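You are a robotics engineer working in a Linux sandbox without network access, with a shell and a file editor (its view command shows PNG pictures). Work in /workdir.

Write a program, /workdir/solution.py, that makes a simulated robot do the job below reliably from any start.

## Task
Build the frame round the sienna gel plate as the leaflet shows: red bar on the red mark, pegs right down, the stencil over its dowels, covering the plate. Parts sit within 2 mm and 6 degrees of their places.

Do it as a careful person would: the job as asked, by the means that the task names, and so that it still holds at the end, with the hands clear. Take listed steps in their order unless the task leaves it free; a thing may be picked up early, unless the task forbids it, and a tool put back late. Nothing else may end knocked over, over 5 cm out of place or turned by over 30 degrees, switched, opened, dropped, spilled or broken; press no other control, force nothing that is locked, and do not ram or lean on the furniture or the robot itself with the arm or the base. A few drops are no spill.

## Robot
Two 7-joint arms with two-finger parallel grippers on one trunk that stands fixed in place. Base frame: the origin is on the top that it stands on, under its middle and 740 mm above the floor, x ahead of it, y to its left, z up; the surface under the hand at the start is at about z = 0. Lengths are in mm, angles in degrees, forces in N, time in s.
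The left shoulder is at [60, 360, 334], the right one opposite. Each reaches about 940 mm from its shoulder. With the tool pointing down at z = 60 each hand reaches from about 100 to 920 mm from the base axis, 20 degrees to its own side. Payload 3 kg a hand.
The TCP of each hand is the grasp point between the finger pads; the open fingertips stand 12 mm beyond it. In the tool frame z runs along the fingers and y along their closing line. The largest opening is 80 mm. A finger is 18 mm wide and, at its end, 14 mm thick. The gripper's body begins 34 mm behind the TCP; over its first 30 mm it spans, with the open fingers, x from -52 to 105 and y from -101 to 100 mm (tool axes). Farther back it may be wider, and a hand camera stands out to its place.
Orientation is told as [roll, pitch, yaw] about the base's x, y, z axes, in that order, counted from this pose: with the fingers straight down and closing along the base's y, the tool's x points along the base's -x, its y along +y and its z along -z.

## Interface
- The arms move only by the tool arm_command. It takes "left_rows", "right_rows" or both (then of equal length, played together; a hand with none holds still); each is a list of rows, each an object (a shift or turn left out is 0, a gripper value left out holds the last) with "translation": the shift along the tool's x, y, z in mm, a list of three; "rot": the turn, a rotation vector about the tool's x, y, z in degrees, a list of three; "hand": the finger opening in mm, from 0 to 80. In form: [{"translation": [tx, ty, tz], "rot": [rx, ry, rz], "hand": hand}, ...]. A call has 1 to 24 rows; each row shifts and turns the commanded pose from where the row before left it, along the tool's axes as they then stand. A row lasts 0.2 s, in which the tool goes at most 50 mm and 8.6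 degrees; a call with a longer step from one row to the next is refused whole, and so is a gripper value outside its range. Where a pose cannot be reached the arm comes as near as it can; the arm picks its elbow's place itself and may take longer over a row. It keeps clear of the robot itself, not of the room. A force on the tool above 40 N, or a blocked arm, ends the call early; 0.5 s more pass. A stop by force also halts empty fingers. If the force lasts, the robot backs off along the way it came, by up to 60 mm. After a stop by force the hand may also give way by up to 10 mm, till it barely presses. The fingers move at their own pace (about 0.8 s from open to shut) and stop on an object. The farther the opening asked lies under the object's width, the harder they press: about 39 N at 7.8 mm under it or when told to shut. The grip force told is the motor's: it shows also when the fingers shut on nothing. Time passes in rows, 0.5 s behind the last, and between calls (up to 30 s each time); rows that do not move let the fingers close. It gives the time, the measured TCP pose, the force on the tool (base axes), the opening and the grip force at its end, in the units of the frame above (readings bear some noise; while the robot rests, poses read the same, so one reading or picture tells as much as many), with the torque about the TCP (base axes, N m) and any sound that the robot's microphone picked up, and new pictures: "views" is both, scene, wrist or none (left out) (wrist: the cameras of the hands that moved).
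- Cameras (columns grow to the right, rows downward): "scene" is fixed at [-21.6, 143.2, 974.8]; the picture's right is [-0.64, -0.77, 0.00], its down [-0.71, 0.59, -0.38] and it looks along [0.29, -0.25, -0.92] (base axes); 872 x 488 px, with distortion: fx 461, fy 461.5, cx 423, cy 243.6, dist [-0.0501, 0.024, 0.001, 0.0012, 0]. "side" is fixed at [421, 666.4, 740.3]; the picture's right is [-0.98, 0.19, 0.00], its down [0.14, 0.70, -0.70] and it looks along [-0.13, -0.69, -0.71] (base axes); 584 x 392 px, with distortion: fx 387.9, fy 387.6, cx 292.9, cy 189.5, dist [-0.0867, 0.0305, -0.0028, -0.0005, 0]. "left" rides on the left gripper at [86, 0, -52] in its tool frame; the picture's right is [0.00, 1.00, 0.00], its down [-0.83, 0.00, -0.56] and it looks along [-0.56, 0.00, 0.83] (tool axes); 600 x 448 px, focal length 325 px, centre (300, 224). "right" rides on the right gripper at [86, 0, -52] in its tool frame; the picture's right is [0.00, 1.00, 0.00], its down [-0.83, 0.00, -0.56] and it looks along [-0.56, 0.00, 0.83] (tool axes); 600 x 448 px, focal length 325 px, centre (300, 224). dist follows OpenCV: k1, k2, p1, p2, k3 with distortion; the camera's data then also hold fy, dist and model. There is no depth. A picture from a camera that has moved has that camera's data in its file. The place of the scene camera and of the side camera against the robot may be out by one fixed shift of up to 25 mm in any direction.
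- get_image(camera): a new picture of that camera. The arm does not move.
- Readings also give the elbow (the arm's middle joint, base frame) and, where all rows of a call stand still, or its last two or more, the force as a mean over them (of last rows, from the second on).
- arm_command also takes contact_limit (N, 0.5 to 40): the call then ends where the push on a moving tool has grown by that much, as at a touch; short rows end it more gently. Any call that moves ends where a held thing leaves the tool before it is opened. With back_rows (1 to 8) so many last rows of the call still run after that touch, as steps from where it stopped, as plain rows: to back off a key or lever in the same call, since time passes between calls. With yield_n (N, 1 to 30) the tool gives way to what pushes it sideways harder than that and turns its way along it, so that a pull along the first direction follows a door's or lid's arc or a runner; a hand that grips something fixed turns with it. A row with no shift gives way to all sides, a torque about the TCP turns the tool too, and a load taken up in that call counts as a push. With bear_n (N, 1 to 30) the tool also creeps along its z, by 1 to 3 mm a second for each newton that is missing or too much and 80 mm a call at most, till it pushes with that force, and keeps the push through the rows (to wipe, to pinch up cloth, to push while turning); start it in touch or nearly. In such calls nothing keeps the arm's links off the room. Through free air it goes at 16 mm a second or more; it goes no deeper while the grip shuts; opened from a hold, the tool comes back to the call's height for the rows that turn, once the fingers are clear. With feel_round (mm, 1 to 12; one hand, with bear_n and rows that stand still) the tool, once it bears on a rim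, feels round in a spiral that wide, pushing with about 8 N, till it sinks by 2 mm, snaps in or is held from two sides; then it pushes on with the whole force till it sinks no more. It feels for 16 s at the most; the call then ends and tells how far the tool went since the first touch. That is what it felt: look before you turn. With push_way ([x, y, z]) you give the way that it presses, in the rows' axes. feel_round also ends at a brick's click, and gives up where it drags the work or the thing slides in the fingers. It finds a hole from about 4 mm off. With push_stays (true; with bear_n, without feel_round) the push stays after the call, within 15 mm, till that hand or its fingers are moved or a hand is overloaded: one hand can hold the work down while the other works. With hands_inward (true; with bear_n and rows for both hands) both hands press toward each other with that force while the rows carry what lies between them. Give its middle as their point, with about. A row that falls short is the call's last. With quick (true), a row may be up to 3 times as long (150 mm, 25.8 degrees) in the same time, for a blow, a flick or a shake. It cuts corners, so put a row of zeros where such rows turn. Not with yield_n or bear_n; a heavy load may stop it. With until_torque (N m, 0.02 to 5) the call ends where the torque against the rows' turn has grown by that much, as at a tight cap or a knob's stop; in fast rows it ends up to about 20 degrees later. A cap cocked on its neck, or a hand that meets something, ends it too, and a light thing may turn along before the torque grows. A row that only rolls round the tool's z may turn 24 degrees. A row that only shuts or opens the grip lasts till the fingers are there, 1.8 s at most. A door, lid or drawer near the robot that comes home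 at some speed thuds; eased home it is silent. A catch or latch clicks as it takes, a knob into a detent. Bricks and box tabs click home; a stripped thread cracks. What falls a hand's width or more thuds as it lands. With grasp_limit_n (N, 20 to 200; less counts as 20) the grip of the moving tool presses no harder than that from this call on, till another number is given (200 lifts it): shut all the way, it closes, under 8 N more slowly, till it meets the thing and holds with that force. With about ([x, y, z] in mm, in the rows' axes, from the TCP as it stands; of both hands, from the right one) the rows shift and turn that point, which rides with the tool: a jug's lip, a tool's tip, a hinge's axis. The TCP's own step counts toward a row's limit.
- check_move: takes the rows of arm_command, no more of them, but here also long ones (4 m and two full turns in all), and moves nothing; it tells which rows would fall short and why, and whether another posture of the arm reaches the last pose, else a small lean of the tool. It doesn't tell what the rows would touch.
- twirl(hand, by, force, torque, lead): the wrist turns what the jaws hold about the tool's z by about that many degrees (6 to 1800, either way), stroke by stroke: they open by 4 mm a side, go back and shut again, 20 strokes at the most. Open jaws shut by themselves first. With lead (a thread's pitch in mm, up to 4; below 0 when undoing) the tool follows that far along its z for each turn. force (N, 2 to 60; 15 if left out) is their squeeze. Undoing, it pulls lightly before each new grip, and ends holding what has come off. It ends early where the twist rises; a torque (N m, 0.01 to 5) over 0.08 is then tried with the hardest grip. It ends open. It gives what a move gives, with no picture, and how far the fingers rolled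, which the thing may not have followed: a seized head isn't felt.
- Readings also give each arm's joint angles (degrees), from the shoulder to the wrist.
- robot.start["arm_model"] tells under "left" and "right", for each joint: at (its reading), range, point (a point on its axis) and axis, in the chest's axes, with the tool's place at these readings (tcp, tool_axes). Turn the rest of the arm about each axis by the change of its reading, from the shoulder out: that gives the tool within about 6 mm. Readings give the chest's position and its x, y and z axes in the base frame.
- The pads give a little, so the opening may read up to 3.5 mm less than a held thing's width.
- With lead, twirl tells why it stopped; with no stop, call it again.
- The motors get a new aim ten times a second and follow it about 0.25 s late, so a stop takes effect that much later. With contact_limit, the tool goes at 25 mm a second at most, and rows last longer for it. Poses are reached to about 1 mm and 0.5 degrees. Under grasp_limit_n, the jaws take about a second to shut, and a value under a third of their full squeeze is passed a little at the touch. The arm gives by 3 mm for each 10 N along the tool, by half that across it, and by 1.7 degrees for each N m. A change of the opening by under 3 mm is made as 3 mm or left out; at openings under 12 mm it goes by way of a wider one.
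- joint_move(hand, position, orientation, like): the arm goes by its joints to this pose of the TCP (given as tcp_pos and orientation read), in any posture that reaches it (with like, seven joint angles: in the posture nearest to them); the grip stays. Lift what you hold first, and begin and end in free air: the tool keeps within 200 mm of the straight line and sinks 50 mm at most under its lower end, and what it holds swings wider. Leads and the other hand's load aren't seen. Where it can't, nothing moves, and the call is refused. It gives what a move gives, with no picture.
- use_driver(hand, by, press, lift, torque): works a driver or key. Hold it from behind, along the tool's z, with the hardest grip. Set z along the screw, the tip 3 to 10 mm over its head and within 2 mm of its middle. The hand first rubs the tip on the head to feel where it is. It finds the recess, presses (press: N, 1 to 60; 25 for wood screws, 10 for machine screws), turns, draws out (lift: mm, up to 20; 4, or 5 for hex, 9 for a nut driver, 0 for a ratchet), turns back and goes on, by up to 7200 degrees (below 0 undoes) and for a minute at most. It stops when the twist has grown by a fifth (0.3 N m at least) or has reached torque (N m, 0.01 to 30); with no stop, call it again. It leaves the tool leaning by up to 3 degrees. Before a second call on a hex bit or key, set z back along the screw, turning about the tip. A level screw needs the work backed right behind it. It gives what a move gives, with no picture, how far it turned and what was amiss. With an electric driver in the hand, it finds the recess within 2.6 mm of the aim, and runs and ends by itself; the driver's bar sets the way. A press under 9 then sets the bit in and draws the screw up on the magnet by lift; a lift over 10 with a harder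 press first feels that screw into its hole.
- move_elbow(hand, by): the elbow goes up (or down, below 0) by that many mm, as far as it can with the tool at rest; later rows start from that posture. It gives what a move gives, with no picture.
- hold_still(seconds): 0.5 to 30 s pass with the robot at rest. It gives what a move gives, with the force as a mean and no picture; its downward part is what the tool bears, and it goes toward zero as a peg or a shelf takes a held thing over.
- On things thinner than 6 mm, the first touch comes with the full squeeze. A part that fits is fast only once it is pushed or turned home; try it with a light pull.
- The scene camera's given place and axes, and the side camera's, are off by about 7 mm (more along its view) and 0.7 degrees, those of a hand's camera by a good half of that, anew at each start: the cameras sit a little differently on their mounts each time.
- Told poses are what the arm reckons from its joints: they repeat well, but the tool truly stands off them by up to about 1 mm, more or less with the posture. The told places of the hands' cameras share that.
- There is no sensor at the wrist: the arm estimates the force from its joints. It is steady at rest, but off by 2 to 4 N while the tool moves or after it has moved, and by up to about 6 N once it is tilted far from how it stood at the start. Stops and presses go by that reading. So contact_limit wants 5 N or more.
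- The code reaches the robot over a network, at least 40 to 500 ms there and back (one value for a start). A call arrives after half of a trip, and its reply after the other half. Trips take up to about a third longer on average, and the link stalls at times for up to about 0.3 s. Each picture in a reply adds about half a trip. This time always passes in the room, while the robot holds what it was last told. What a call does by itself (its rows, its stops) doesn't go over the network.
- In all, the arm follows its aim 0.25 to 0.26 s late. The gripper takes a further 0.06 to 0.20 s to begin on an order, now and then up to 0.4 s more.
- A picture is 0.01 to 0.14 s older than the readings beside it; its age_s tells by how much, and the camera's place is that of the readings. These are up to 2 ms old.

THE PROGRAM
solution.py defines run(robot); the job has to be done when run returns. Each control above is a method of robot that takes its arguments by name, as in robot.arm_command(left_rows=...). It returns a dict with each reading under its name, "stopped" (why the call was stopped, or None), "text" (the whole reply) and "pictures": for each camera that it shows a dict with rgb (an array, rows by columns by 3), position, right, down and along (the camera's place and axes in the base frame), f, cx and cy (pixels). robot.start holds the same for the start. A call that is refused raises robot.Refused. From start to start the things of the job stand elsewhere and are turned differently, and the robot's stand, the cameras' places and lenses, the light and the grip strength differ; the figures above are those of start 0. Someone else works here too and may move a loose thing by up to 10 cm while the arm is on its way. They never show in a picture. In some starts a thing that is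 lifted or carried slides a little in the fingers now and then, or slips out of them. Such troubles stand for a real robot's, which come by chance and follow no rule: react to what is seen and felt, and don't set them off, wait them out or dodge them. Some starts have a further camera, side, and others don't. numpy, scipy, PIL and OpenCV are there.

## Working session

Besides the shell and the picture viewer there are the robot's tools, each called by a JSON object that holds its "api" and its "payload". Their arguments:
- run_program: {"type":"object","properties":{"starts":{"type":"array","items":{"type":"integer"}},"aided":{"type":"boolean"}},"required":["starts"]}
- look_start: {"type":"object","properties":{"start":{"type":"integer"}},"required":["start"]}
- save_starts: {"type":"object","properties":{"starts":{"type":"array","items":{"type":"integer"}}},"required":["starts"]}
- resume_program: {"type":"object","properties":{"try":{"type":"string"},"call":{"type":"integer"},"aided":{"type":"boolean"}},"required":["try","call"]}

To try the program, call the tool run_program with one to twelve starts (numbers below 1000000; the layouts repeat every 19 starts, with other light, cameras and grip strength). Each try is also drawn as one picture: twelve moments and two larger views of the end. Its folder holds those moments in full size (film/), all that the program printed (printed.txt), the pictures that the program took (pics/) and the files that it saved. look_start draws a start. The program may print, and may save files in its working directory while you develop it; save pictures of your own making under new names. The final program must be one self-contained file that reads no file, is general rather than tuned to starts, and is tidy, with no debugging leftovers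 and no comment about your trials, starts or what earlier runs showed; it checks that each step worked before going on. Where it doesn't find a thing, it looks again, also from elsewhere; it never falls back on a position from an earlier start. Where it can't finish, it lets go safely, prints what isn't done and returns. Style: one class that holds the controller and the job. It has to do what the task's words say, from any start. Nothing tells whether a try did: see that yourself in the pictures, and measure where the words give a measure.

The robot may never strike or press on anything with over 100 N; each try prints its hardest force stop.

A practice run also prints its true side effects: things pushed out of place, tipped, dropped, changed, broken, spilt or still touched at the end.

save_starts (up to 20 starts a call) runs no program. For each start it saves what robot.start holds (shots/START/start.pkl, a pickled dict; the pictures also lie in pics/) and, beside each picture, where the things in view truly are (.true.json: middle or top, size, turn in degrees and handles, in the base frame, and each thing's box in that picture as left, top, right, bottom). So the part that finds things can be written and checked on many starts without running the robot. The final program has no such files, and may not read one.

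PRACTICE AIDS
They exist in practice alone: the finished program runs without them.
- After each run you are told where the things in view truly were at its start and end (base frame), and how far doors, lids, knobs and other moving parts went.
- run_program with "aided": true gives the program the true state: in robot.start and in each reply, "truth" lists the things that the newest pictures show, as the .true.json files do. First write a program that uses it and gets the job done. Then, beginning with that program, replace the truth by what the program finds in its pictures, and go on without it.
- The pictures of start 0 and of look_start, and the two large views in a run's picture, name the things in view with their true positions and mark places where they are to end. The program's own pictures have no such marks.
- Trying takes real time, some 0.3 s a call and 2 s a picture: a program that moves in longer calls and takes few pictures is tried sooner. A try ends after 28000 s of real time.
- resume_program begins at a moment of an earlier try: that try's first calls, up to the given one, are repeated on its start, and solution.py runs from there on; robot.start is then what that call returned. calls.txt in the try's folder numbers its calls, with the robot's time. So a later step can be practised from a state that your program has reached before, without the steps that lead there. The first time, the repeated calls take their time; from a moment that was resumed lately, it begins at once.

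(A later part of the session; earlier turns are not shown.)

View /tmp/m0.png

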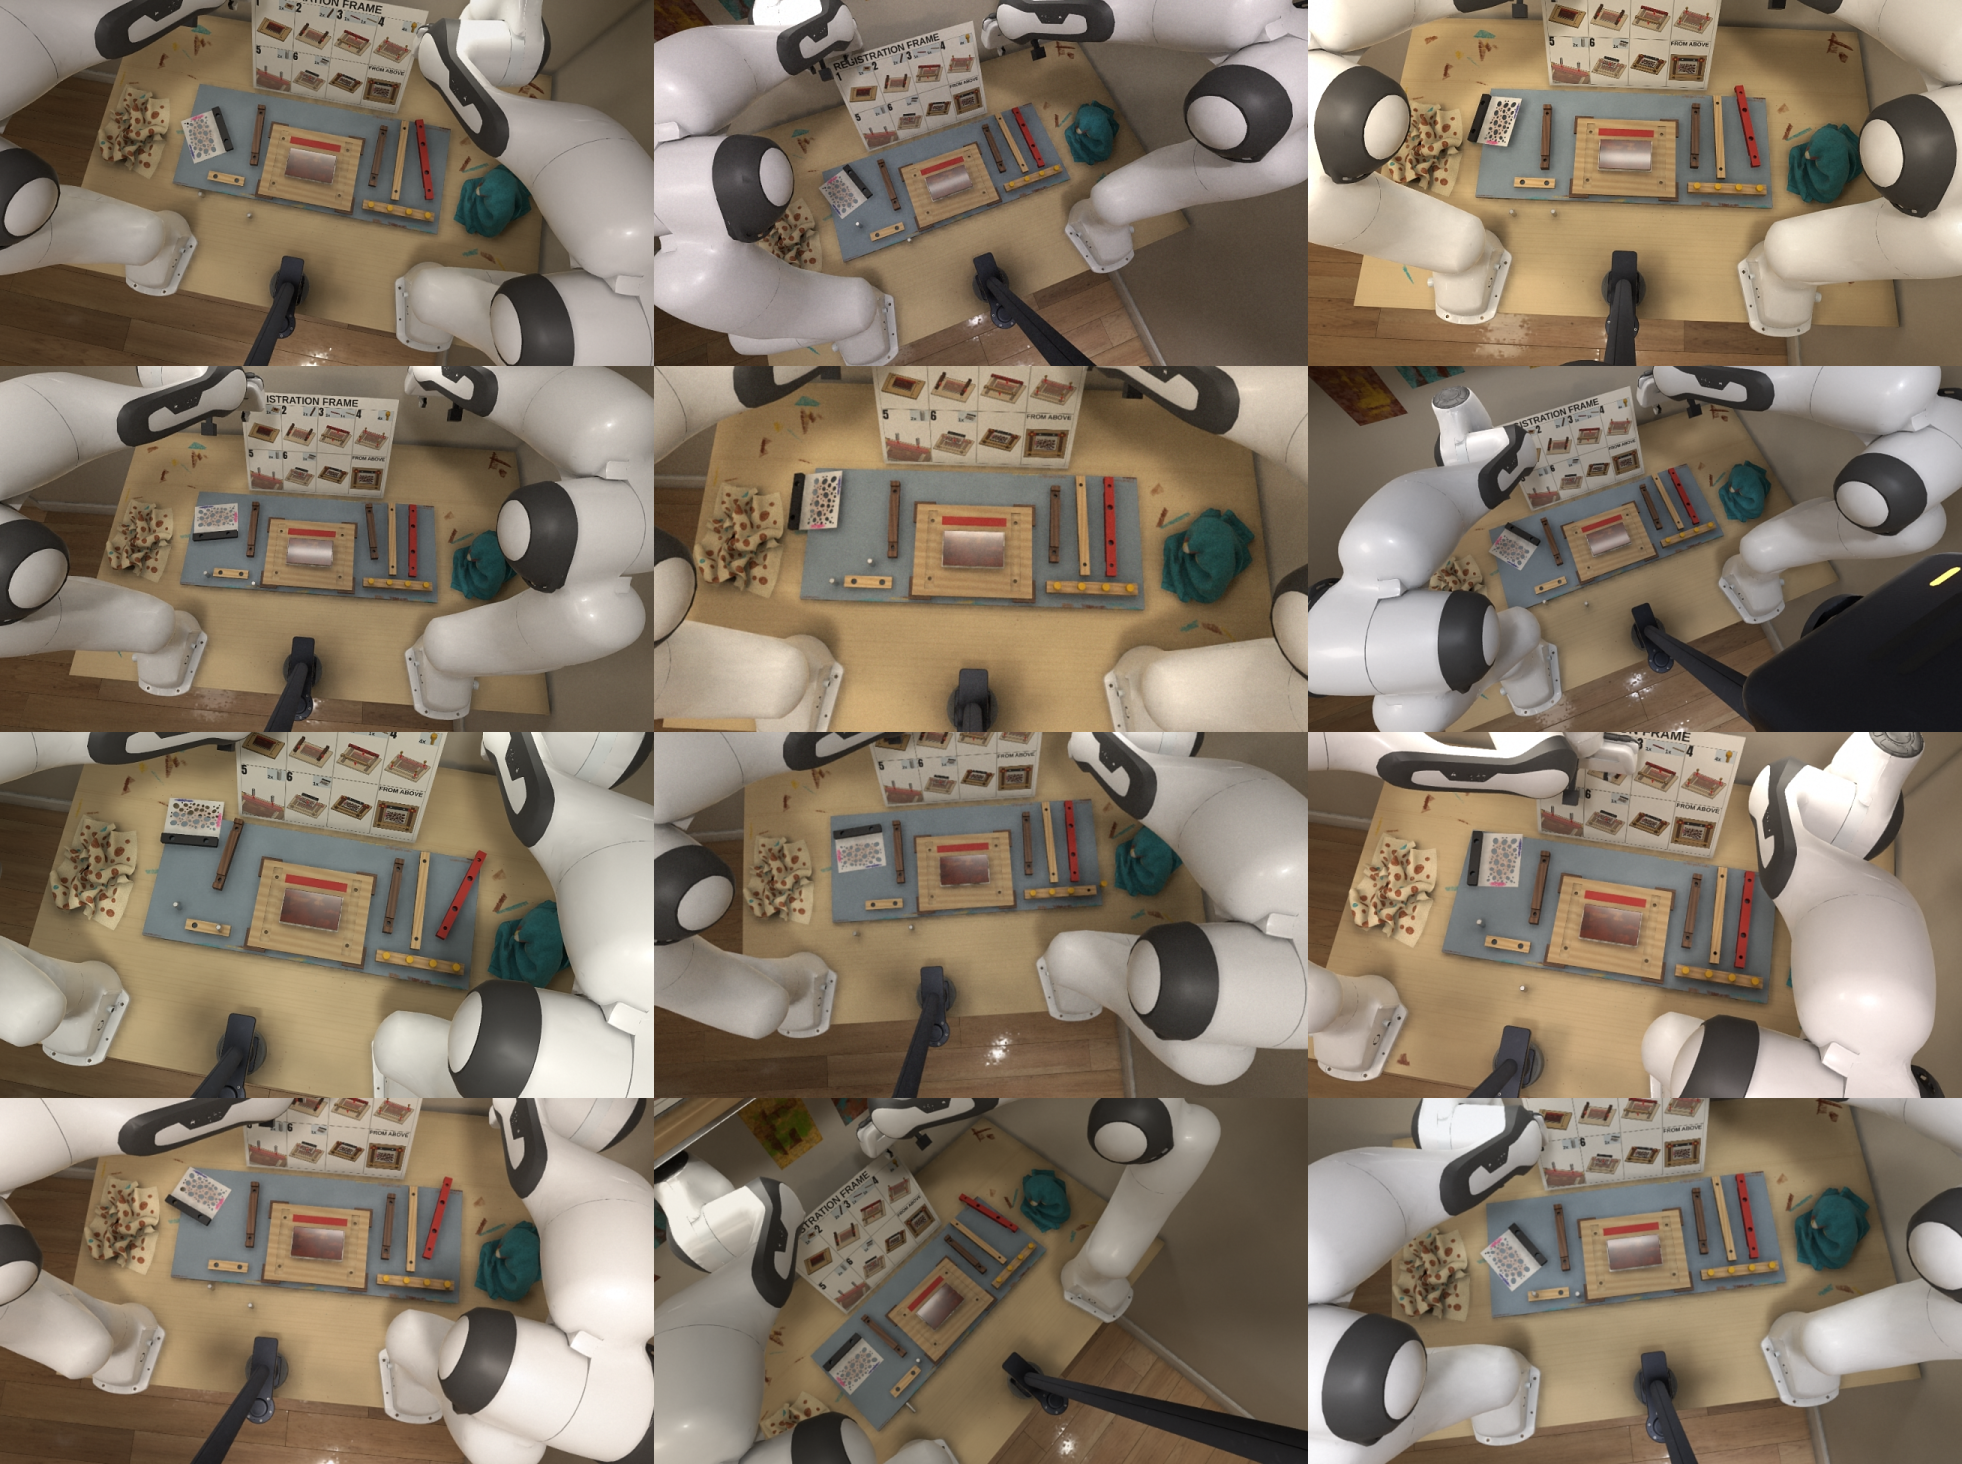

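{"api": "look_start", "payload": {"start": 10}}

```text
time_s: 0.0
left_tcp_pos: [568.2, 213.6, 297.7]
left_orientation: [0.0, 0.0, 0.0]
left_force: [0.0, 0.0, 0.0]
left_wrist_torque: [0.0, 0.0, 0.0]
left_grip_width: 79.9
left_grip_force: 0.0
left_joint angles: [11.3, -1.0, 4.8, 125.1, 0.1, 56.0, 16.0]
left_elbow: [133.9, 338.1, 651.0]
right_tcp_pos: [573.0, -255.7, 341.9]
right_orientation: [0.0, 0.0, 0.0]
right_force: [0.0, 0.0, 0.0]
right_wrist_torque: [0.0, 0.0, 0.0]
right_grip_width: 79.9
right_grip_force: 0.0
right_joint angles: [5.4, -4.5, 6.0, 122.4, 0.5, 62.1, 11.1]
right_elbow: [116.1, -346.1, 655.9]
chest position: [0.2, 0.2, 333.9]
chest axes: [[1.0, 0.0004, 0.0], [-0.0004, 1.0, 0.0], [0.0, 0.0, 1.0]]
pictures: runs/003_start10/pics/000_scene.png, runs/003_start10/pics/000_right.png, runs/003_start10/pics/000_left.png, runs/003_start10/pics/000_side.png
```

```bash
cd /workdir; mkdir -p dev; cat > dev/base.py <<'E'
import numpy as np, cv2, pickle, json
from scipy.spatial.transform import Rotation as Rot
R0=np.diag([-1.,1.,-1.])
def ori(roll=0,pitch=0,yaw=0): return Rot.from_euler('xyz',[roll,pitch,yaw],degrees=True).as_matrix()@R0
class B:
    def __init__(s,robot):
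        s.r=robot; s.last=robot.start; s.log=[]
    def pose(s,h):
        return np.array(s.last[h+'_tcp_pos'],float), ori(*s.last[h+'_orientation'])
    def rows(s,p0,Ra,p1,Rb,step=45,turn=8):
        rv=Rot.from_matrix(Ra.T@Rb).as_rotvec(degrees=True)
        n=int(max(1,np.ceil(np.linalg.norm(p1-p0)/step),np.ceil(np.linalg.norm(rv)/turn)))
        out=[];R=Ra
        for i in range(n):
            out.append({'translation':[float(x) for x in R.T@(p1-p0)/n],'rot':[float(x) for x in rv/n]})
            R=R@Rot.from_rotvec(rv/n,degrees=True).as_matrix()
        return out
    def go(s,h,p,R=None,step=45,turn=8,hand=None,**kw):
        p0,Ra=s.pose(h)
        if R is None: R=Ra
        rows=s.rows(p0,Ra,np.array(p,float),R,step,turn)
        if hand is not None: rows[0]['hand']=hand
        for i in range(0,len(rows),24):
            s.last=s.r.arm_command(**{h+'_rows':rows[i:i+24]},**kw)
            if s.last['stopped']: print('STOP',s.last['stopped']);break
        print(h,'->',np.round(p,1),s.last[h+'_tcp_pos'],s.last[h+'_orientation'],s.last[h+'_force'],s.last[h+'_joint angles'],s.last['time_s'])
        return s.last
    def snap(s,c,tag):
        r=s.r.get_image(camera=c); 
        s.log.append((tag,r)); pickle.dump(s.log,open('log.pkl','wb'))
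        return r
    def campose(s,h,cam,target_pitch,yaw=0):
        R=ori(0,target_pitch,0); R=Rot.from_euler('z',yaw,degrees=True).as_matrix()@R
        return np.array(cam,float)-R@np.array([86,0,-52.]),R
E
cat dev/base.py > solution.py; cat >> solution.py <<'E'
def run(robot):
    b=B(robot)
    print([a for a in dir(robot) if not a.startswith('_')])
    b.go('right',[400,-330,330])
    b.go('left',[400,200,330])
    # leaflet
    for y in (150,60):
      for x,z in ((420,290),(390,190)):
        p,R=b.campose('left',[x,y,z],-20); b.go('left',p,R); r=b.snap('left','leaf')
    print(r['text'])
    # top-down looks
    for c in ([320,8,260],[380,183,200],[350,300,220],[245,210,170],[380,60,170]):
        p,R=b.campose('left',c,34); b.go('left',p,R); b.snap('left','top')
    b.go('left',[400,330,330],ori())
    for y in (-40,-130):
      for x,z in ((420,290),(390,190)):
        p,R=b.campose('right',[x,y,z],-20); b.go('right',p,R); b.snap('right','leaf')
    for c in ([385,-230,230],[245,-240,170],[320,-40,170]):
        p,R=b.campose('right',c,34); b.go('right',p,R); b.snap('right','top')
    b.go('right',[400,-330,330],ori())
E
```

```text
(no output)
```

{"api": "run_program", "payload": {"starts": [0], "aided": true}}

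```text
start 0: the program ran to its end; ended at 38 s after 36 calls; force stops 0; side effects: none; picture: runs/004_start0/film.png
truly, at the start (base frame, mm): dark side bar middle [385.0, 183.0, 22.0], turned -88.0 degrees; dark side bar middle [385.0, -167.0, 22.0], turned -92.0 degrees; pale front bar middle [385.0, -227.0, 20.0], turned 1.0 degrees; red back bar middle [385.0, -287.0, 20.0], turned -1.0 degrees; yellow peg middle [245.0, -167.0, 30.0], turned -90.0 degrees; yellow peg middle [245.0, -217.0, 30.0], turned -90.0 degrees; yellow peg middle [245.0, -267.0, 30.0], turned -90.0 degrees; yellow peg middle [245.0, -317.0, 30.0], turned -90.0 degrees; register dowel middle [232.0, 155.0, 30.0], turned 81.0 degrees; register dowel middle [245.0, 258.0, 30.0], turned -90.0 degrees; framed pebble stencil middle [351.0, 309.0, 19.0], turned -145.0 degrees; frame leaflet middle [620.0, 8.0, 133.0], turned -90.0 degrees; frame project board middle [355.0, 8.0, 16.0], turned -90.0 degrees; gel plate base middle [320.0, 8.0, 26.0], turned -90.0 degrees; teal t-shirt middle [329.0, -496.0, 32.0], its own corners (two of the hem, then the upper outer ends) [[241.0, -504.0, 2.0], [314.0, -491.0, 1.0], [374.0, -594.0, 1.0], [270.0, -420.0, 1.0]], the middle of its top edge [416.0, -519.0, 2.0], 21% lying open
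truly, at the end (base frame, mm): dark side bar middle [385.0, 183.0, 22.0], turned -88.0 degrees; dark side bar middle [385.0, -167.0, 22.0], turned -92.0 degrees; pale front bar middle [385.0, -227.0, 20.0], turned 1.0 degrees; red back bar middle [385.0, -287.0, 20.0], turned -1.0 degrees; yellow peg middle [245.0, -167.0, 30.0], turned -90.0 degrees; yellow peg middle [245.0, -217.0, 30.0], turned -90.0 degrees; yellow peg middle [245.0, -267.0, 30.0], turned -90.0 degrees; yellow peg middle [245.0, -317.0, 30.0], turned -90.0 degrees; register dowel middle [232.0, 155.0, 30.0], turned 81.0 degrees; register dowel middle [245.0, 258.0, 30.0], turned -90.0 degrees; framed pebble stencil middle [351.0, 309.0, 19.0], turned -145.0 degrees; teal t-shirt middle [329.0, -496.0, 32.0], its own corners (two of the hem, then the upper outer ends) [[241.0, -504.0, 2.0], [314.0, -491.0, 1.0], [374.0, -594.0, 1.0], [270.0, -420.0, 1.0]], the middle of its top edge [416.0, -519.0, 2.0], 21% lying open; spotted cloth middle [332.0, 521.0, 15.0], its own corners [[468.0, 591.0, 1.0], [253.0, 601.0, 1.0], [205.0, 443.0, 1.0], [448.0, 453.0, 2.0]], 38% lying open
0] [-0.3, -1.1, -0.5] [14.6, -31.2, 9.9, 149.1, 5.8, 61.5, 20.3] 3.1
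left -> [518.6 150.  270.5] [518.7, 149.5, 269.9] [0.1, -19.7, -0.1] [-0.4, -1.2, 2.2] [6.4, -9.5, 19.2, 144.8, -12.0, 26.9, 35.6] 4.5
left -> [488.6 150.  170.5] [488.6, 149.8, 169.8] [0.0, -20.3, 0.2] [-0.1, -1.8, -0.1] [1.1, 1.3, 21.6, 150.4, -40.7, 12.6, 61.5] 6.2
left -> [518.6  60.  270.5] [518.4, 60.3, 270.8] [0.1, -20.0, 0.1] [-0.1, -1.1, 1.0] [7.3, -1.9, 27.1, 135.4, -20.4, 31.3, 50.8] 7.9
left -> [488.6  60.  170.5] [488.6, 59.8, 170.9] [-0.3, -19.9, -0.2] [1.2, -1.3, 0.8] [8.9, 8.0, 24.3, 140.6, -43.3, 19.9, 71.7] 9.4
taken
left -> [362.2   8.  168.8] [361.5, 8.2, 168.6] [-0.1, 34.0, -0.2] [-0.8, -0.1, -2.2] [3.4, 17.7, 39.1, 125.8, 12.7, 66.2, 35.6] 11.7
left -> [422.2 183.  108.8] [422.6, 184.1, 110.0] [0.3, 34.2, 0.3] [-0.5, -0.6, -1.9] [-9.3, 18.6, 30.1, 132.8, 3.2, 63.1, 20.1] 13.6
left -> [392.2 300.  128.8] [391.2, 299.7, 128.9] [-0.2, 33.8, 0.0] [0.3, -0.3, -3.2] [-17.1, 6.2, 24.9, 144.3, 2.5, 63.6, 6.7] 15.1
left -> [287.2 210.   78.8] [287.7, 210.6, 78.6] [0.3, 33.9, 0.1] [0.6, 0.3, -2.9] [-8.1, 6.2, 33.3, 157.9, 14.0, 48.9, 13.8] 16.9
left -> [422.2  60.   78.8] [422.7, 58.7, 78.4] [0.0, 34.2, -0.3] [0.2, -0.3, -3.5] [2.2, 31.6, 31.7, 121.2, 2.6, 60.4, 32.0] 18.8
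left -> [400 330 330] [397.9, 330.4, 329.4] [-0.1, 0.0, 0.4] [-0.8, -1.5, -2.7] [-11.8, -39.3, 15.6, 154.2, 10.9, 64.5, -4.0] 21.7
right -> [518.6 -40.  270.5] [518.6, -40.9, 270.8] [-0.1, -19.9, 0.1] [-1.1, -3.2, -2.4] [8.3, 0.2, 27.9, 132.9, -22.2, 32.6, 53.5] 24.0
right -> [488.6 -40.  170.5] [488.5, -40.0, 170.3] [0.1, -20.1, 0.0] [1.7, 0.3, -2.3] [11.4, 9.8, 24.2, 137.9, -44.3, 22.1, 74.5] 25.5
right -> [ 518.6 -130.   270.5] [518.7, -130.5, 270.9] [0.2, -20.0, 0.0] [2.2, 0.5, -4.5] [5.8, -8.3, 21.8, 143.2, -13.2, 27.2, 38.7] 27.2
right -> [ 488.6 -130.   170.5] [488.8, -130.1, 170.6] [-0.4, -20.4, 0.0] [2.5, -1.3, -1.1] [1.8, 2.6, 23.4, 148.3, -42.8, 14.6, 65.3] 28.7
right -> [ 427.2 -230.   138.8] [426.7, -230.0, 139.9] [0.2, 34.3, 0.1] [0.1, -1.7, -1.7] [-6.0, 11.8, 21.5, 134.4, 5.4, 67.7, 12.9] 31.0
right -> [ 287.2 -240.    78.8] [287.3, -239.9, 77.9] [-0.3, 33.9, -0.2] [2.7, 1.2, -0.9] [-3.4, 4.3, 24.5, 159.8, 13.1, 49.0, 10.1] 32.9
right -> [362.2 -40.   78.8] [362.0, -39.6, 78.8] [-0.1, 34.2, 0.0] [0.3, -1.5, -1.9] [10.3, 25.6, 28.7, 129.6, 10.8, 55.3, 31.1] 34.8
right -> [ 400 -330  330] [399.7, -331.5, 328.8] [0.4, -0.1, 0.1] [-0.2, -1.9, -1.8] [-7.3, -38.3, 11.0, 154.2, 8.1, 63.6, -2.3] 37.5
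```

```bash
cd /workdir; ls runs/004_start0 runs/004_start0/pics | head -80; head -5 runs/004_start0/printed.txt; head -10 runs/004_start0/calls.txt; python3 -c "
import cv2,numpy as np,glob
f=sorted(glob.glob('runs/004_start0/pics/*.png'));print(f)
"
```

```text
runs/004_start0:
calls.txt
film
film.png
log.pkl
pics
printed.txt
solution.py

runs/004_start0/pics:
000_left.json
000_left.png
000_right.json
000_right.png
000_scene.json
000_scene.png
000_side.json
000_side.png
004_left.json
004_left.png
007_left.json
007_left.png
009_left.json
009_left.png
011_left.json
011_left.png
014_left.json
014_left.png
016_left.json
016_left.png
018_left.json
018_left.png
021_left.json
021_left.png
023_left.json
023_left.png
027_right.json
027_right.png
029_right.json
029_right.png
031_right.json
031_right.png
033_right.json
033_right.png
036_right.json
036_right.png
038_right.json
038_right.png
040_right.json
040_right.png
['Refused', 'start']
right -> [ 400 -330  330] [399.7, -329.2, 329.3] [0.2, -0.4, 0.2] [1.6, -2.0, -1.7] [5.8, -37.8, -0.6, 154.5, -0.3, 62.9, 5.2] 1.6
left -> [400 200 330] [399.6, 200.0, 330.4] [-0.1, -0.2, 0.0] [-0.3, -1.1, -0.5] [14.6, -31.2, 9.9, 149.1, 5.8, 61.5, 20.3] 3.1
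left -> [518.6 150.  270.5] [518.7, 149.5, 269.9] [0.1, -19.7, -0.1] [-0.4, -1.2, 2.2] [6.4, -9.5, 19.2, 144.8, -12.0, 26.9, 35.6] 4.5
left -> [488.6 150.  170.5] [488.6, 149.8, 169.8] [0.0, -20.3, 0.2] [-0.1, -1.8, -0.1] [1.1, 1.3, 21.6, 150.4, -40.7, 12.6, 61.5] 6.2
1 1.6 s arm_command
2 3.1 s arm_command
3 4.5 s arm_command
4 4.7 s get_image
5 6.2 s arm_command
6 6.3 s get_image
7 7.9 s arm_command
8 8.0 s get_image
9 9.4 s arm_command
10 9.5 s get_image
['runs/004_start0/pics/000_left.png', 'runs/004_start0/pics/000_right.png', 'runs/004_start0/pics/000_scene.png', 'runs/004_start0/pics/000_side.png', 'runs/004_start0/pics/004_left.png', 'runs/004_start0/pics/007_left.png', 'runs/004_start0/pics/009_left.png', 'runs/004_start0/pics/011_left.png', 'runs/004_start0/pics/014_left.png', 'runs/004_start0/pics/016_left.png', 'runs/004_start0/pics/018_left.png', 'runs/004_start0/pics/021_left.png', 'runs/004_start0/pics/023_left.png', 'runs/004_start0/pics/027_right.png', 'runs/004_start0/pics/029_right.png', 'runs/004_start0/pics/031_right.png', 'runs/004_start0/pics/033_right.png', 'runs/004_start0/pics/036_right.png', 'runs/004_start0/pics/038_right.png', 'runs/004_start0/pics/040_right.png']
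```

View /workdir/runs/004_start0/film.png

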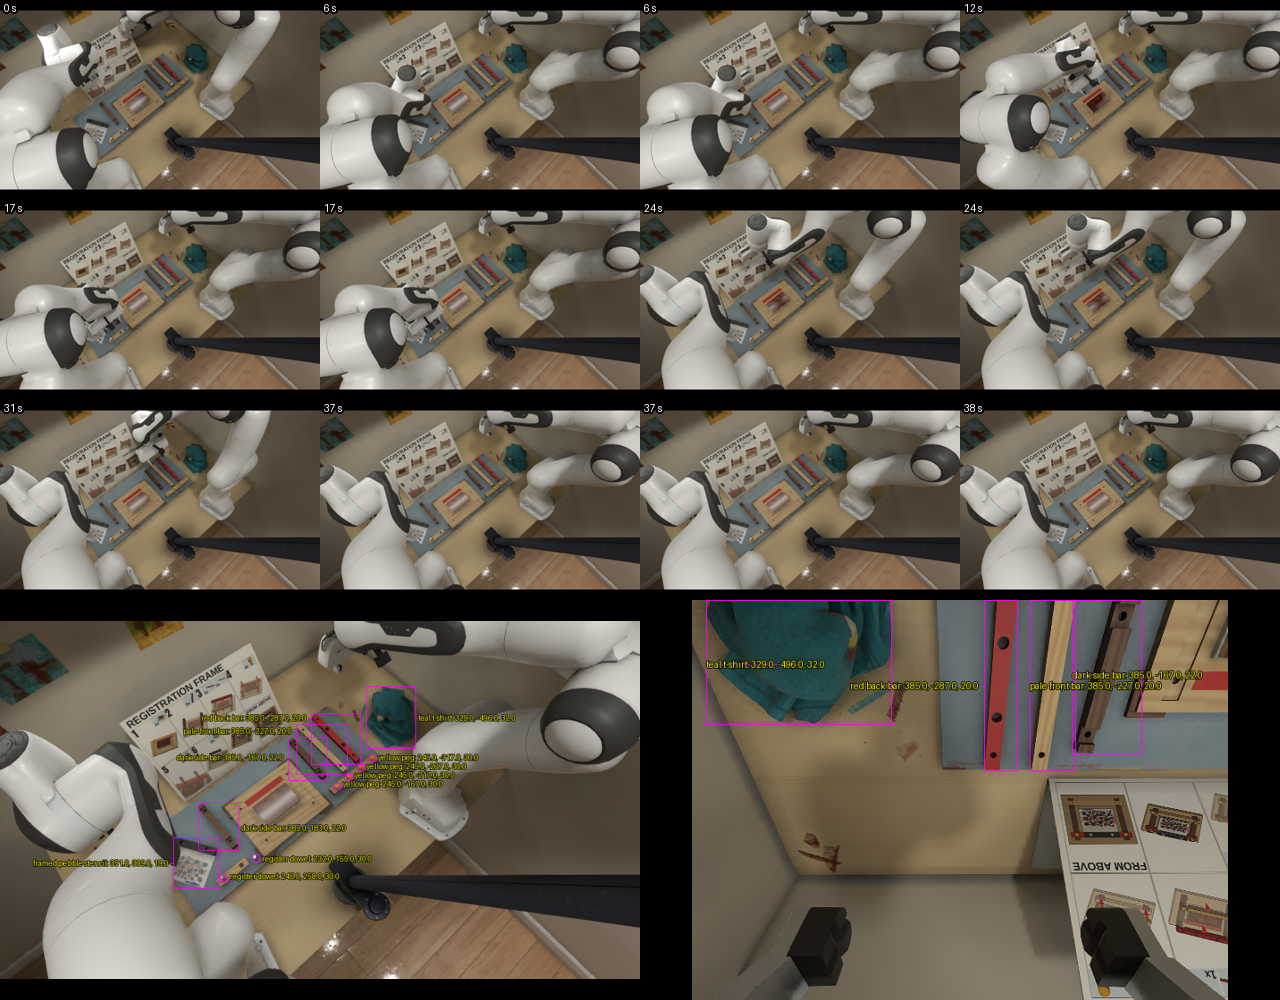

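```bash
cd /workdir; cat > dev/mont.py <<'E'
import cv2,numpy as np,sys
def mont(ims,cols,out,scale=1.0):
    ims=[cv2.resize(i,None,fx=scale,fy=scale,interpolation=cv2.INTER_CUBIC if scale>1 else cv2.INTER_AREA) if scale!=1 else i for i in ims]
    h=max(i.shape[0] for i in ims);w=max(i.shape[1] for i in ims)
    rows=(len(ims)+cols-1)//cols
    M=np.zeros((rows*h,cols*w,3),np.uint8)
    for k,i in enumerate(ims):
        if i.ndim==2:i=cv2.cvtColor(i,cv2.COLOR_GRAY2BGR)
        M[k//cols*h:k//cols*h+i.shape[0],k%cols*w:k%cols*w+i.shape[1]]=i
    cv2.imwrite(out,M)
if __name__=='__main__':
    cols=int(sys.argv[1]);sc=float(sys.argv[2])
    ims=[]
    for f in sys.argv[3:]:
        i=cv2.imread(f)
        if 'left' in f or 'right' in f: i=i[::-1,::-1].copy()
        cv2.putText(i,f.split('/')[-1][:-4],(4,14),0,0.45,(0,255,255),1)
        ims.append(i)
    mont(ims,cols,'/tmp/m.png',sc)
E
P=runs/004_start0/pics; python3 dev/mont.py 2 1.5 $P/004_left.png $P/027_right.png $P/011_left.png $P/033_right.png
```

```text
(no output)
```

View /tmp/m.png

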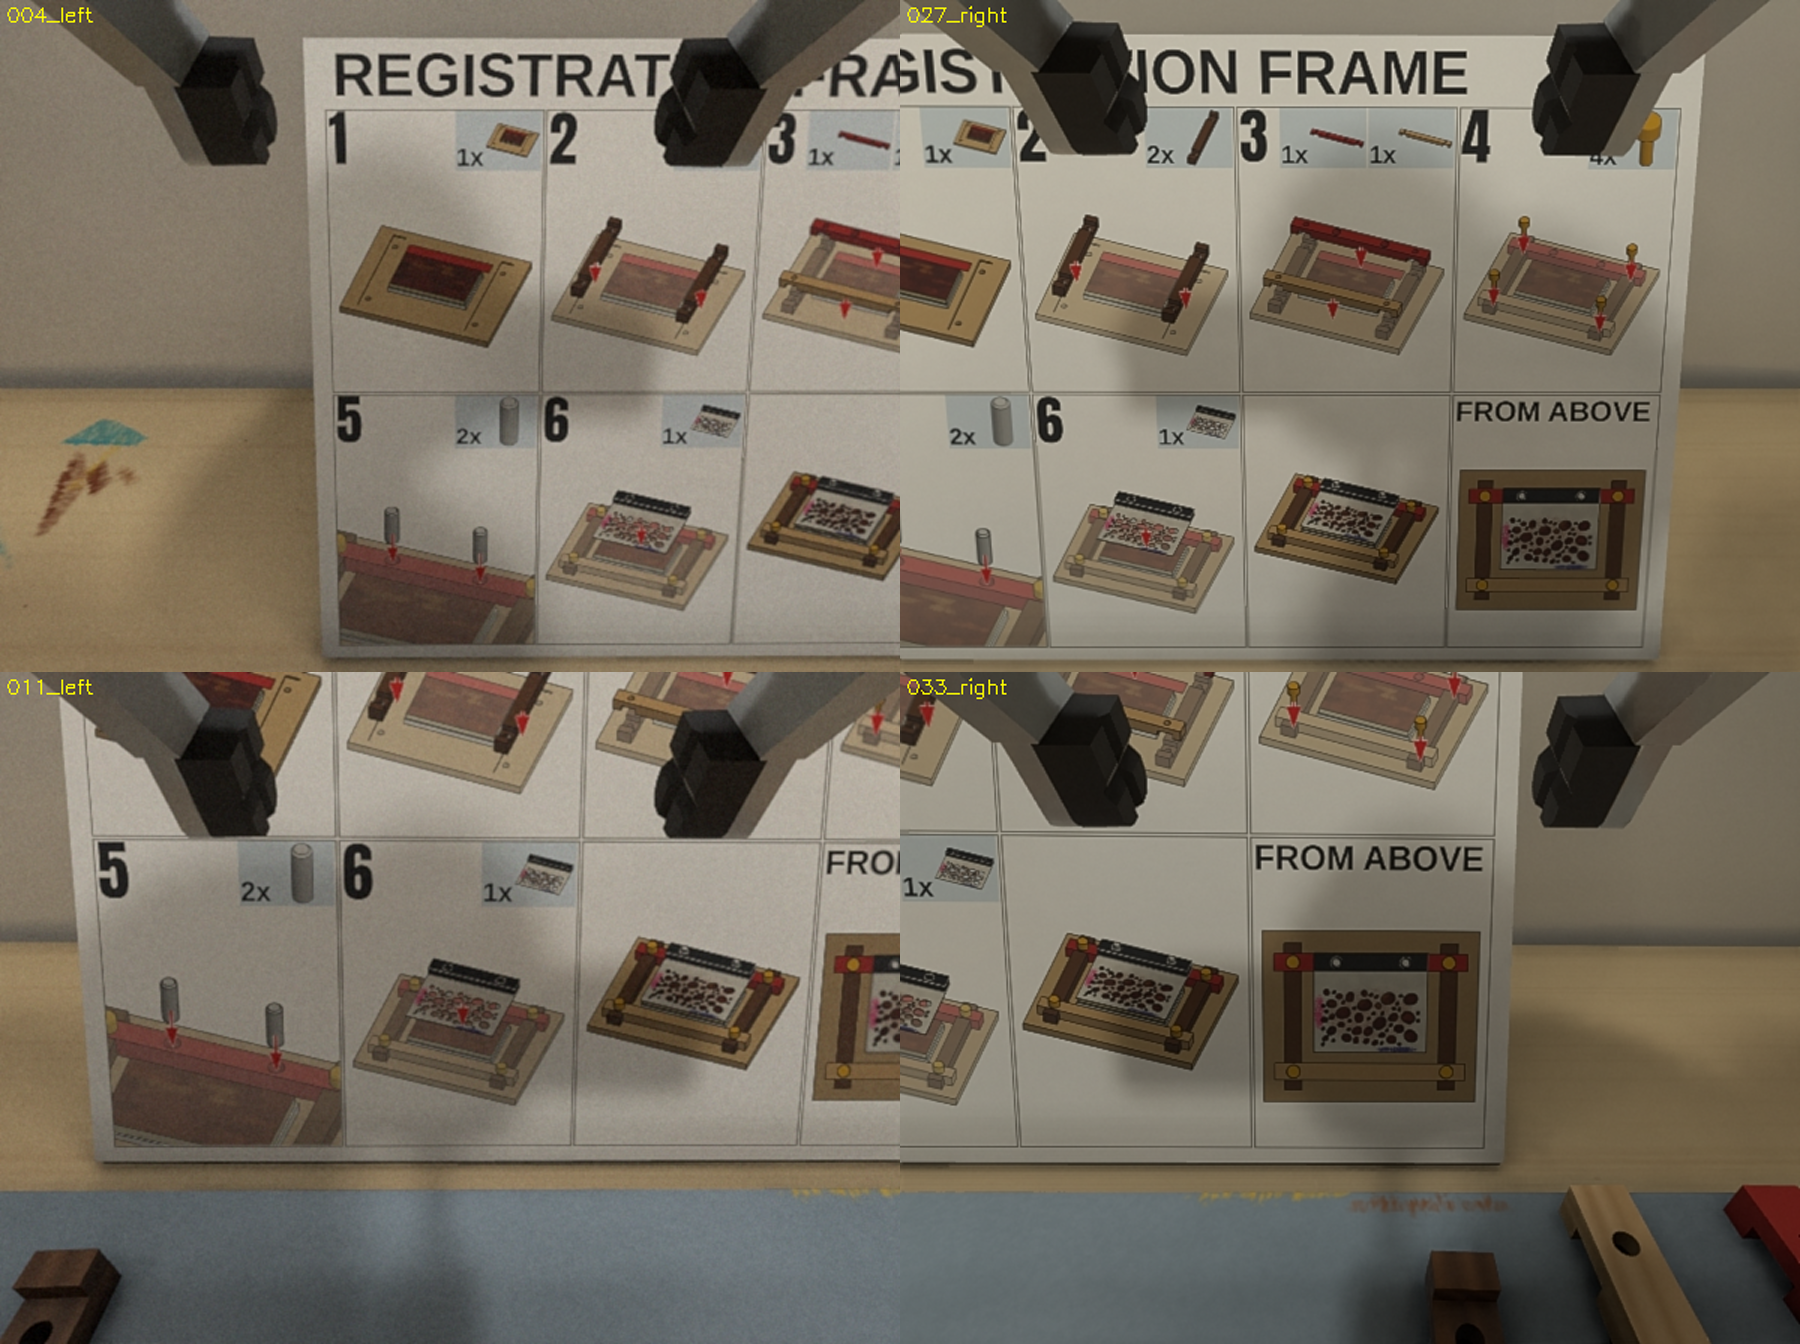

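```bash
cd /workdir; P=runs/004_start0/pics; python3 dev/mont.py 2 1.5 $P/014_left.png $P/016_left.png $P/018_left.png $P/021_left.png; cp /tmp/m.png /tmp/m0.png;  python3 dev/mont.py 2 1.5 $P/023_left.png $P/036_right.png $P/038_right.png $P/040_right.png
```

```text
(no output)
```

View /tmp/m0.png

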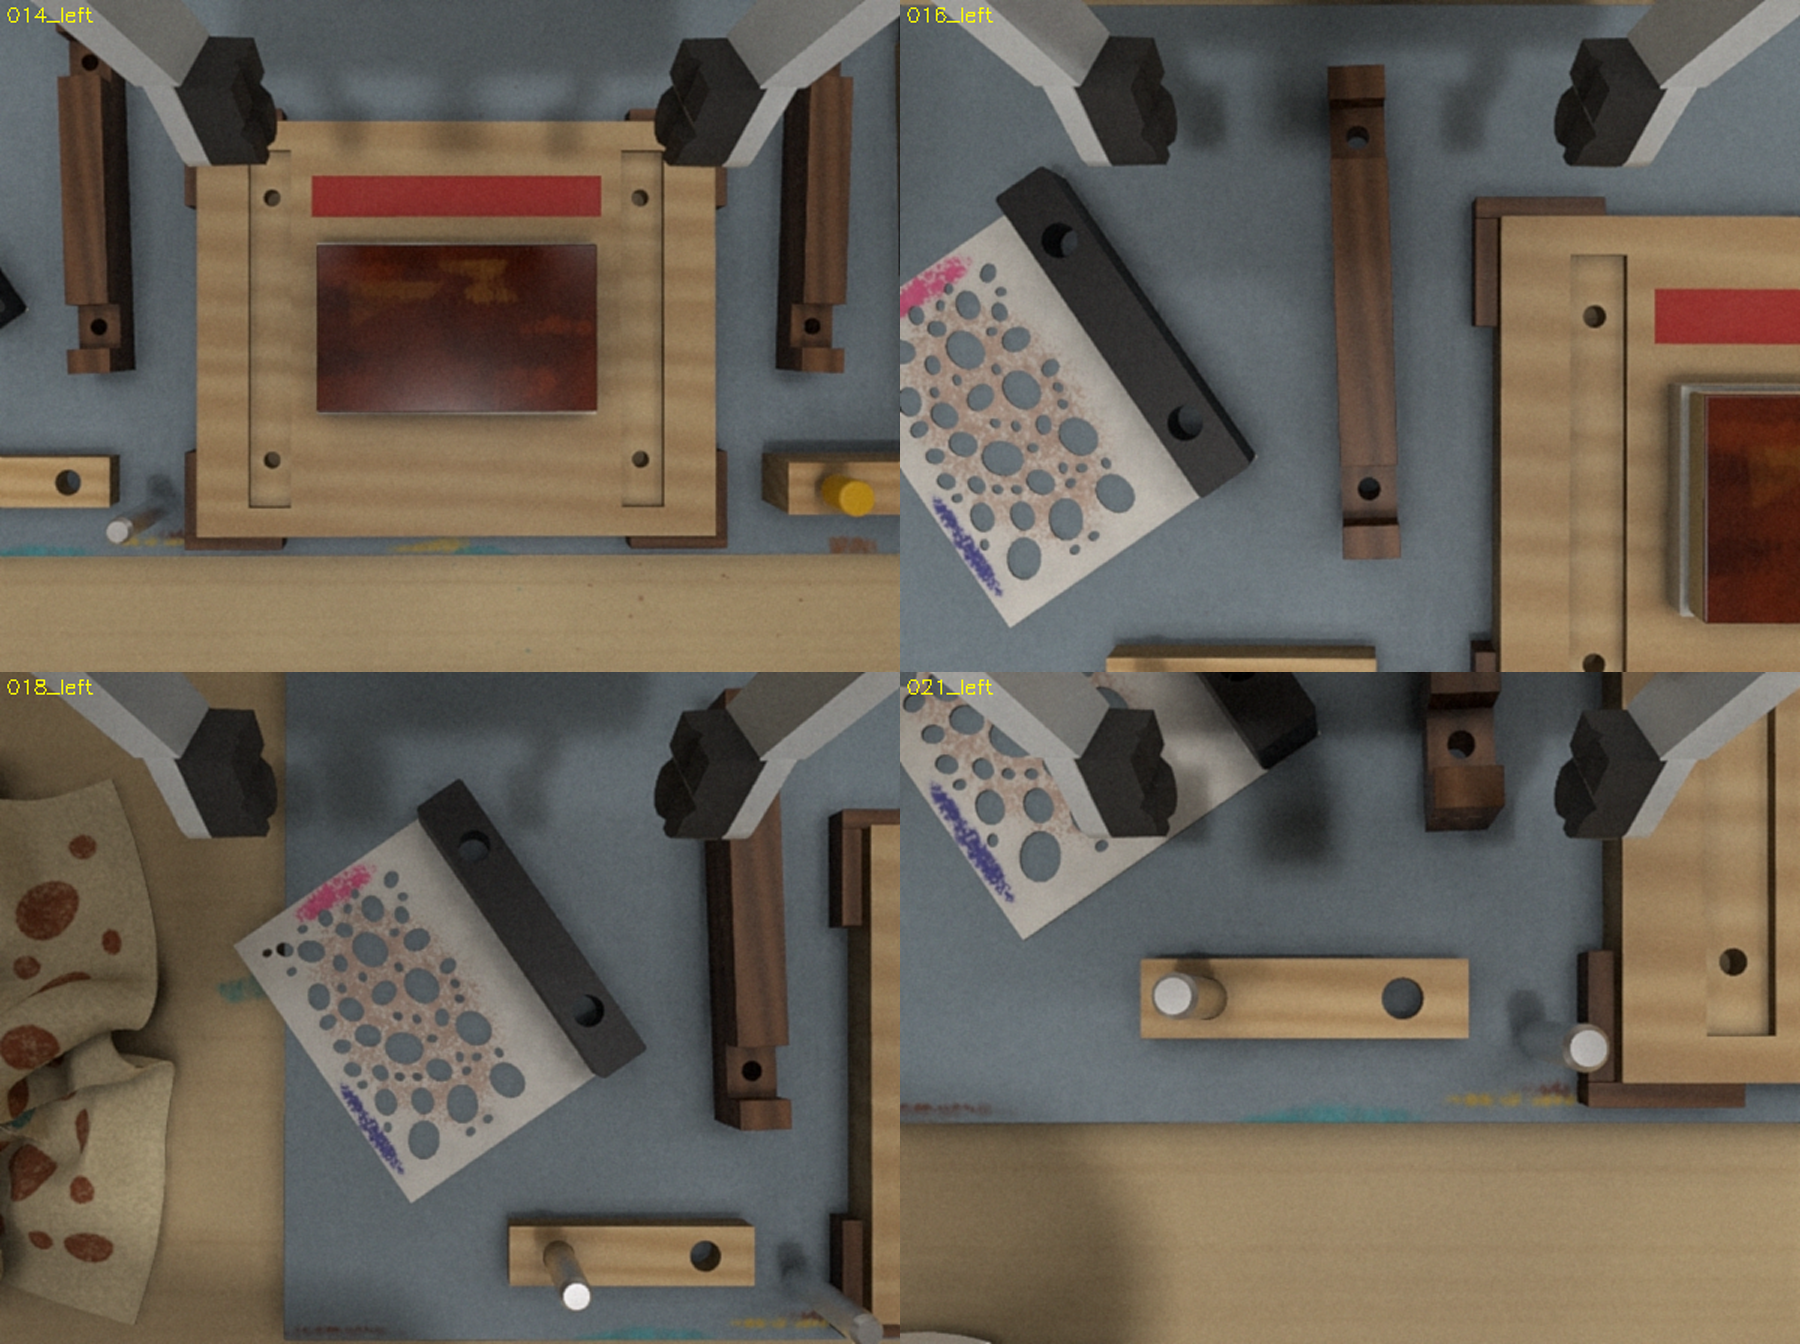

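View /tmp/m.png

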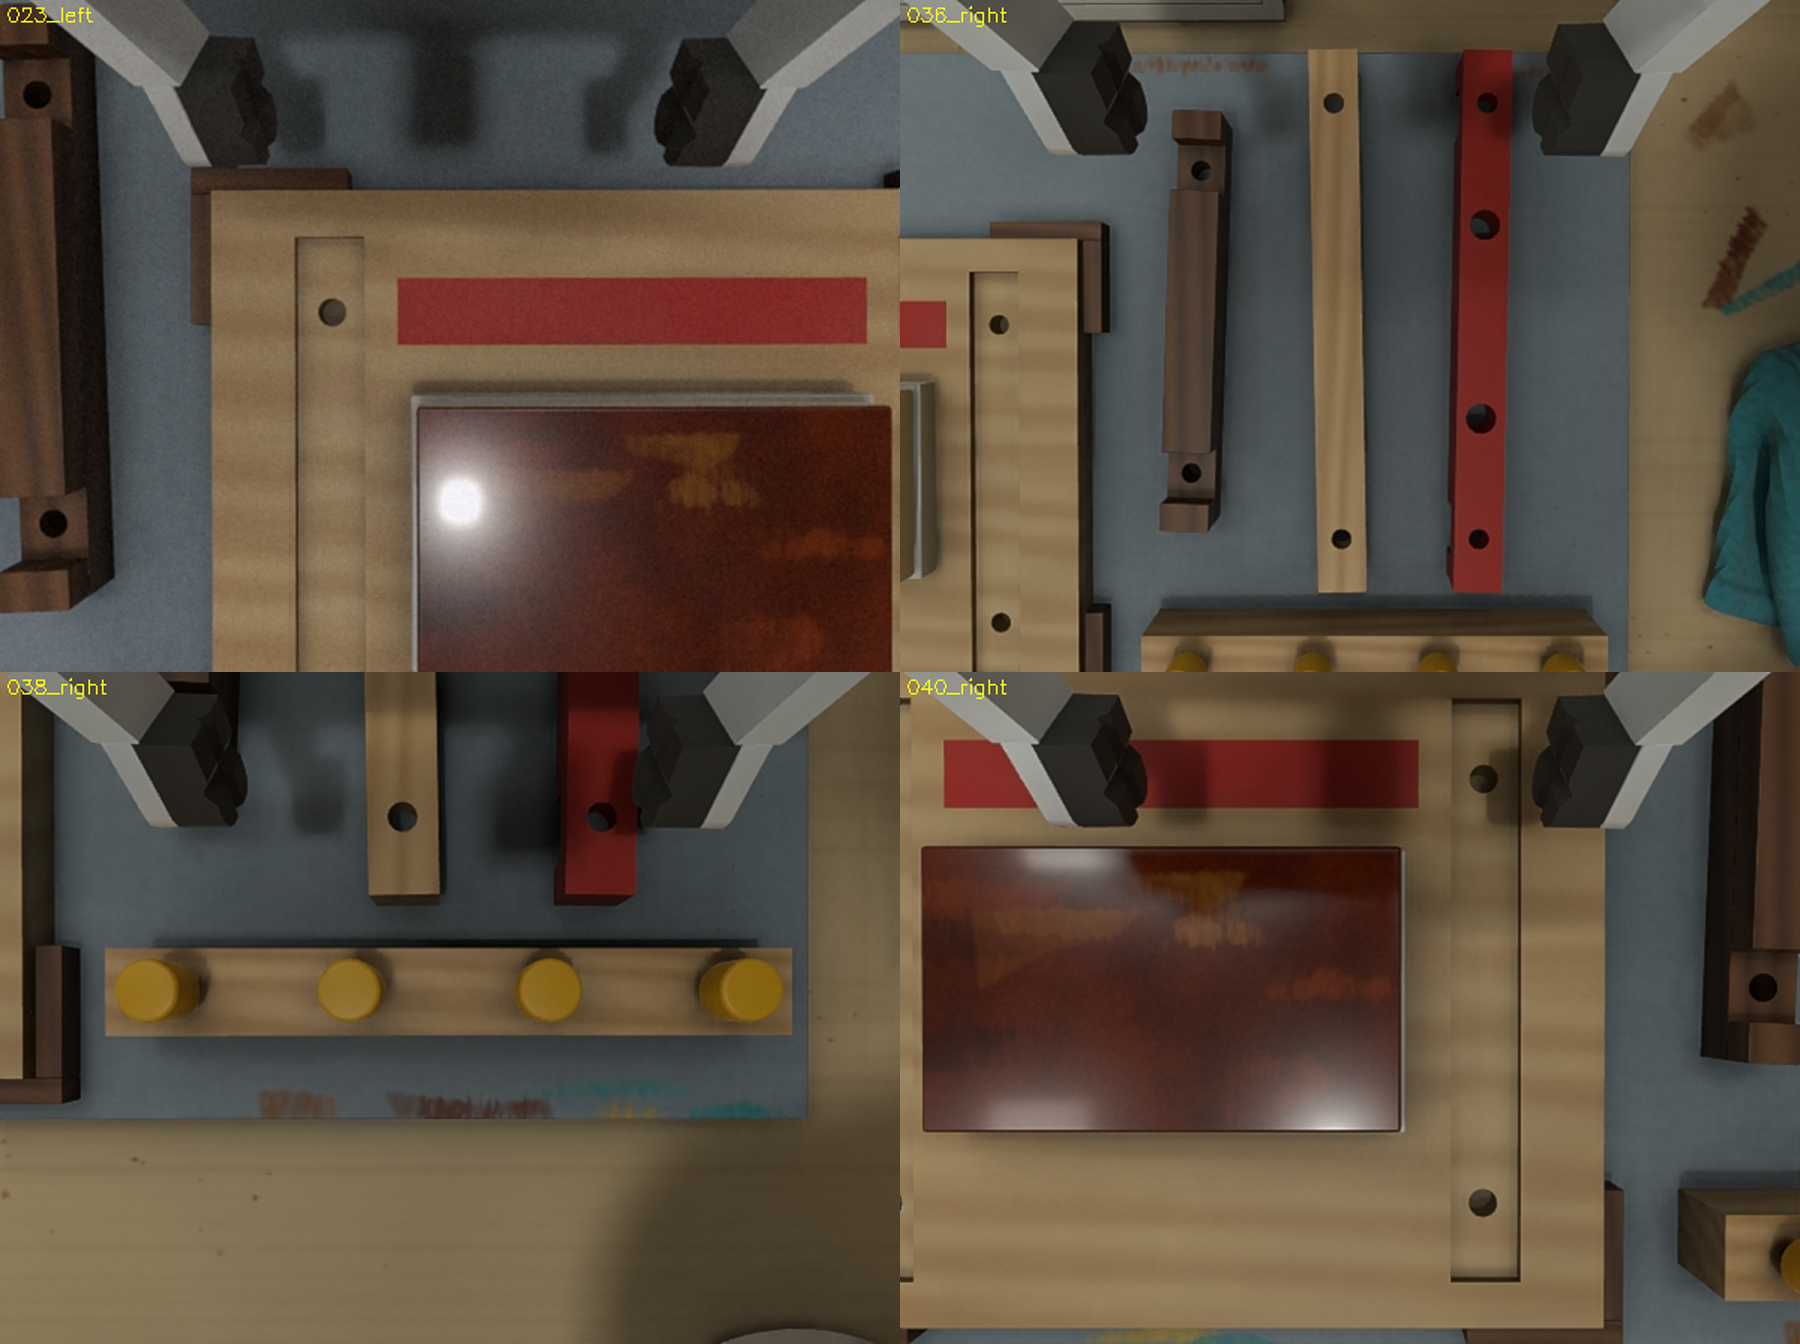

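```bash
cd /workdir; df -h . | tail -1; free -g | head -2
cat dev/base.py > solution.py; cat >> solution.py <<'E'
def run(robot):
    b=B(robot)
    b.go('right',[400,-330,250])
    b.go('left',[400,200,250])
    # fine positioning
    b.go('right',[380,-100,120])
    for i in range(3):
        r=robot.hold_still(seconds=0.5); print('hold',r['right_tcp_pos'],r['right_orientation'],r['right_force'])
    for t in ([0,0,0],[0,0,0],[0.3,0,0],[0.3,0,0],[0.3,0,0],[-0.3,0,0],[-0.3,0,0],[0,0.3,0],[0,0.3,0],[0,-0.3,0],[0,-0.3,0],[0,0,.3],[0,0,.3],[1,0,0],[-1,0,0],[0,1,0],[0,-1,0],[0,0,20],[0,0,-20],[0,0,20],[0,0,-20]):
        r=robot.arm_command(right_rows=[{'translation':t}]); print(t,r['right_tcp_pos'],r['right_orientation'],r['right_force'])
    for t in ([0,0,.2],[0,0,.2],[0,0,-.2],[0,0,-.2],[0.2,0,0],[-.2,0,0],[0,.2,0],[0,-.2,0]):
        r=robot.arm_command(right_rows=[{'rot':t}]); print('rot',t,r['right_tcp_pos'],r['right_orientation'],r['right_force'])
    print(r['text']); print(r.keys())
    b.last=r
    # look at each other
    b.go('right',[330,-130,200],ori(0,0,0))
    R=Rot.from_euler('z',-90,degrees=True).as_matrix()@ori(0,-45,0)
    b.go('left',np.array([310,170,250])-R@np.array([86,0,-52.]),R); b.snap('left','hand')
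    b.go('right',[330,-170,200],ori(0,0,60)); b.snap('left','hand')
    b.go('right',[330,-130,200],ori(0,0,0),hand=0)
    b.go('left',[400,330,250],ori())
    b.snap('right','shut')
    # peg in hand
    b.go('right',[245,-167,100],ori(0,0,0),hand=35); b.snap('right','pegpre')
    b.go('right',[245,-167,47],step=15); b.snap('right','pegat')
    r=robot.arm_command(right_rows=[{'hand':0}]); b.last=r; print(r['text'])
    b.go('right',[245,-167,100],step=15); b.snap('right','peg')
    b.go('right',[245,-167,60],step=15); b.snap('right','peg')
    b.go('right',[245,-167,47],step=3,contact_limit=8); b.snap('right','peg')
    r=robot.arm_command(right_rows=[{'hand':35}]); b.last=r
    b.go('right',[245,-167,120],step=15)
    # oblique views
    for c,pi,ya in (([390,-400,130],-10,90),([250,-230,130],-10,0),([320,-200,150],0,90),([290,-80,120],10,0)):
        p,R=b.campose('right',c,pi,ya); b.go('right',p,R,hand=80); b.snap('right','obl')
    b.go('right',[400,-330,250],ori())
    for c,pi,ya in (([385,300,120],0,-90),([130,230,120],0,0),([160,60,250],34,0),([200,130,250],10,-120)):
        p,R=b.campose('left',c,pi,ya); b.go('left',p,R); b.snap('left','obl')
    b.go('left',[400,330,250],ori())
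    b.snap('side','x')
E
```

```text
/dev/vda        252G  1.5G   80G   2% /
               total        used        free      shared  buff/cache   available
Mem:               3           0           3           0           0           3
```

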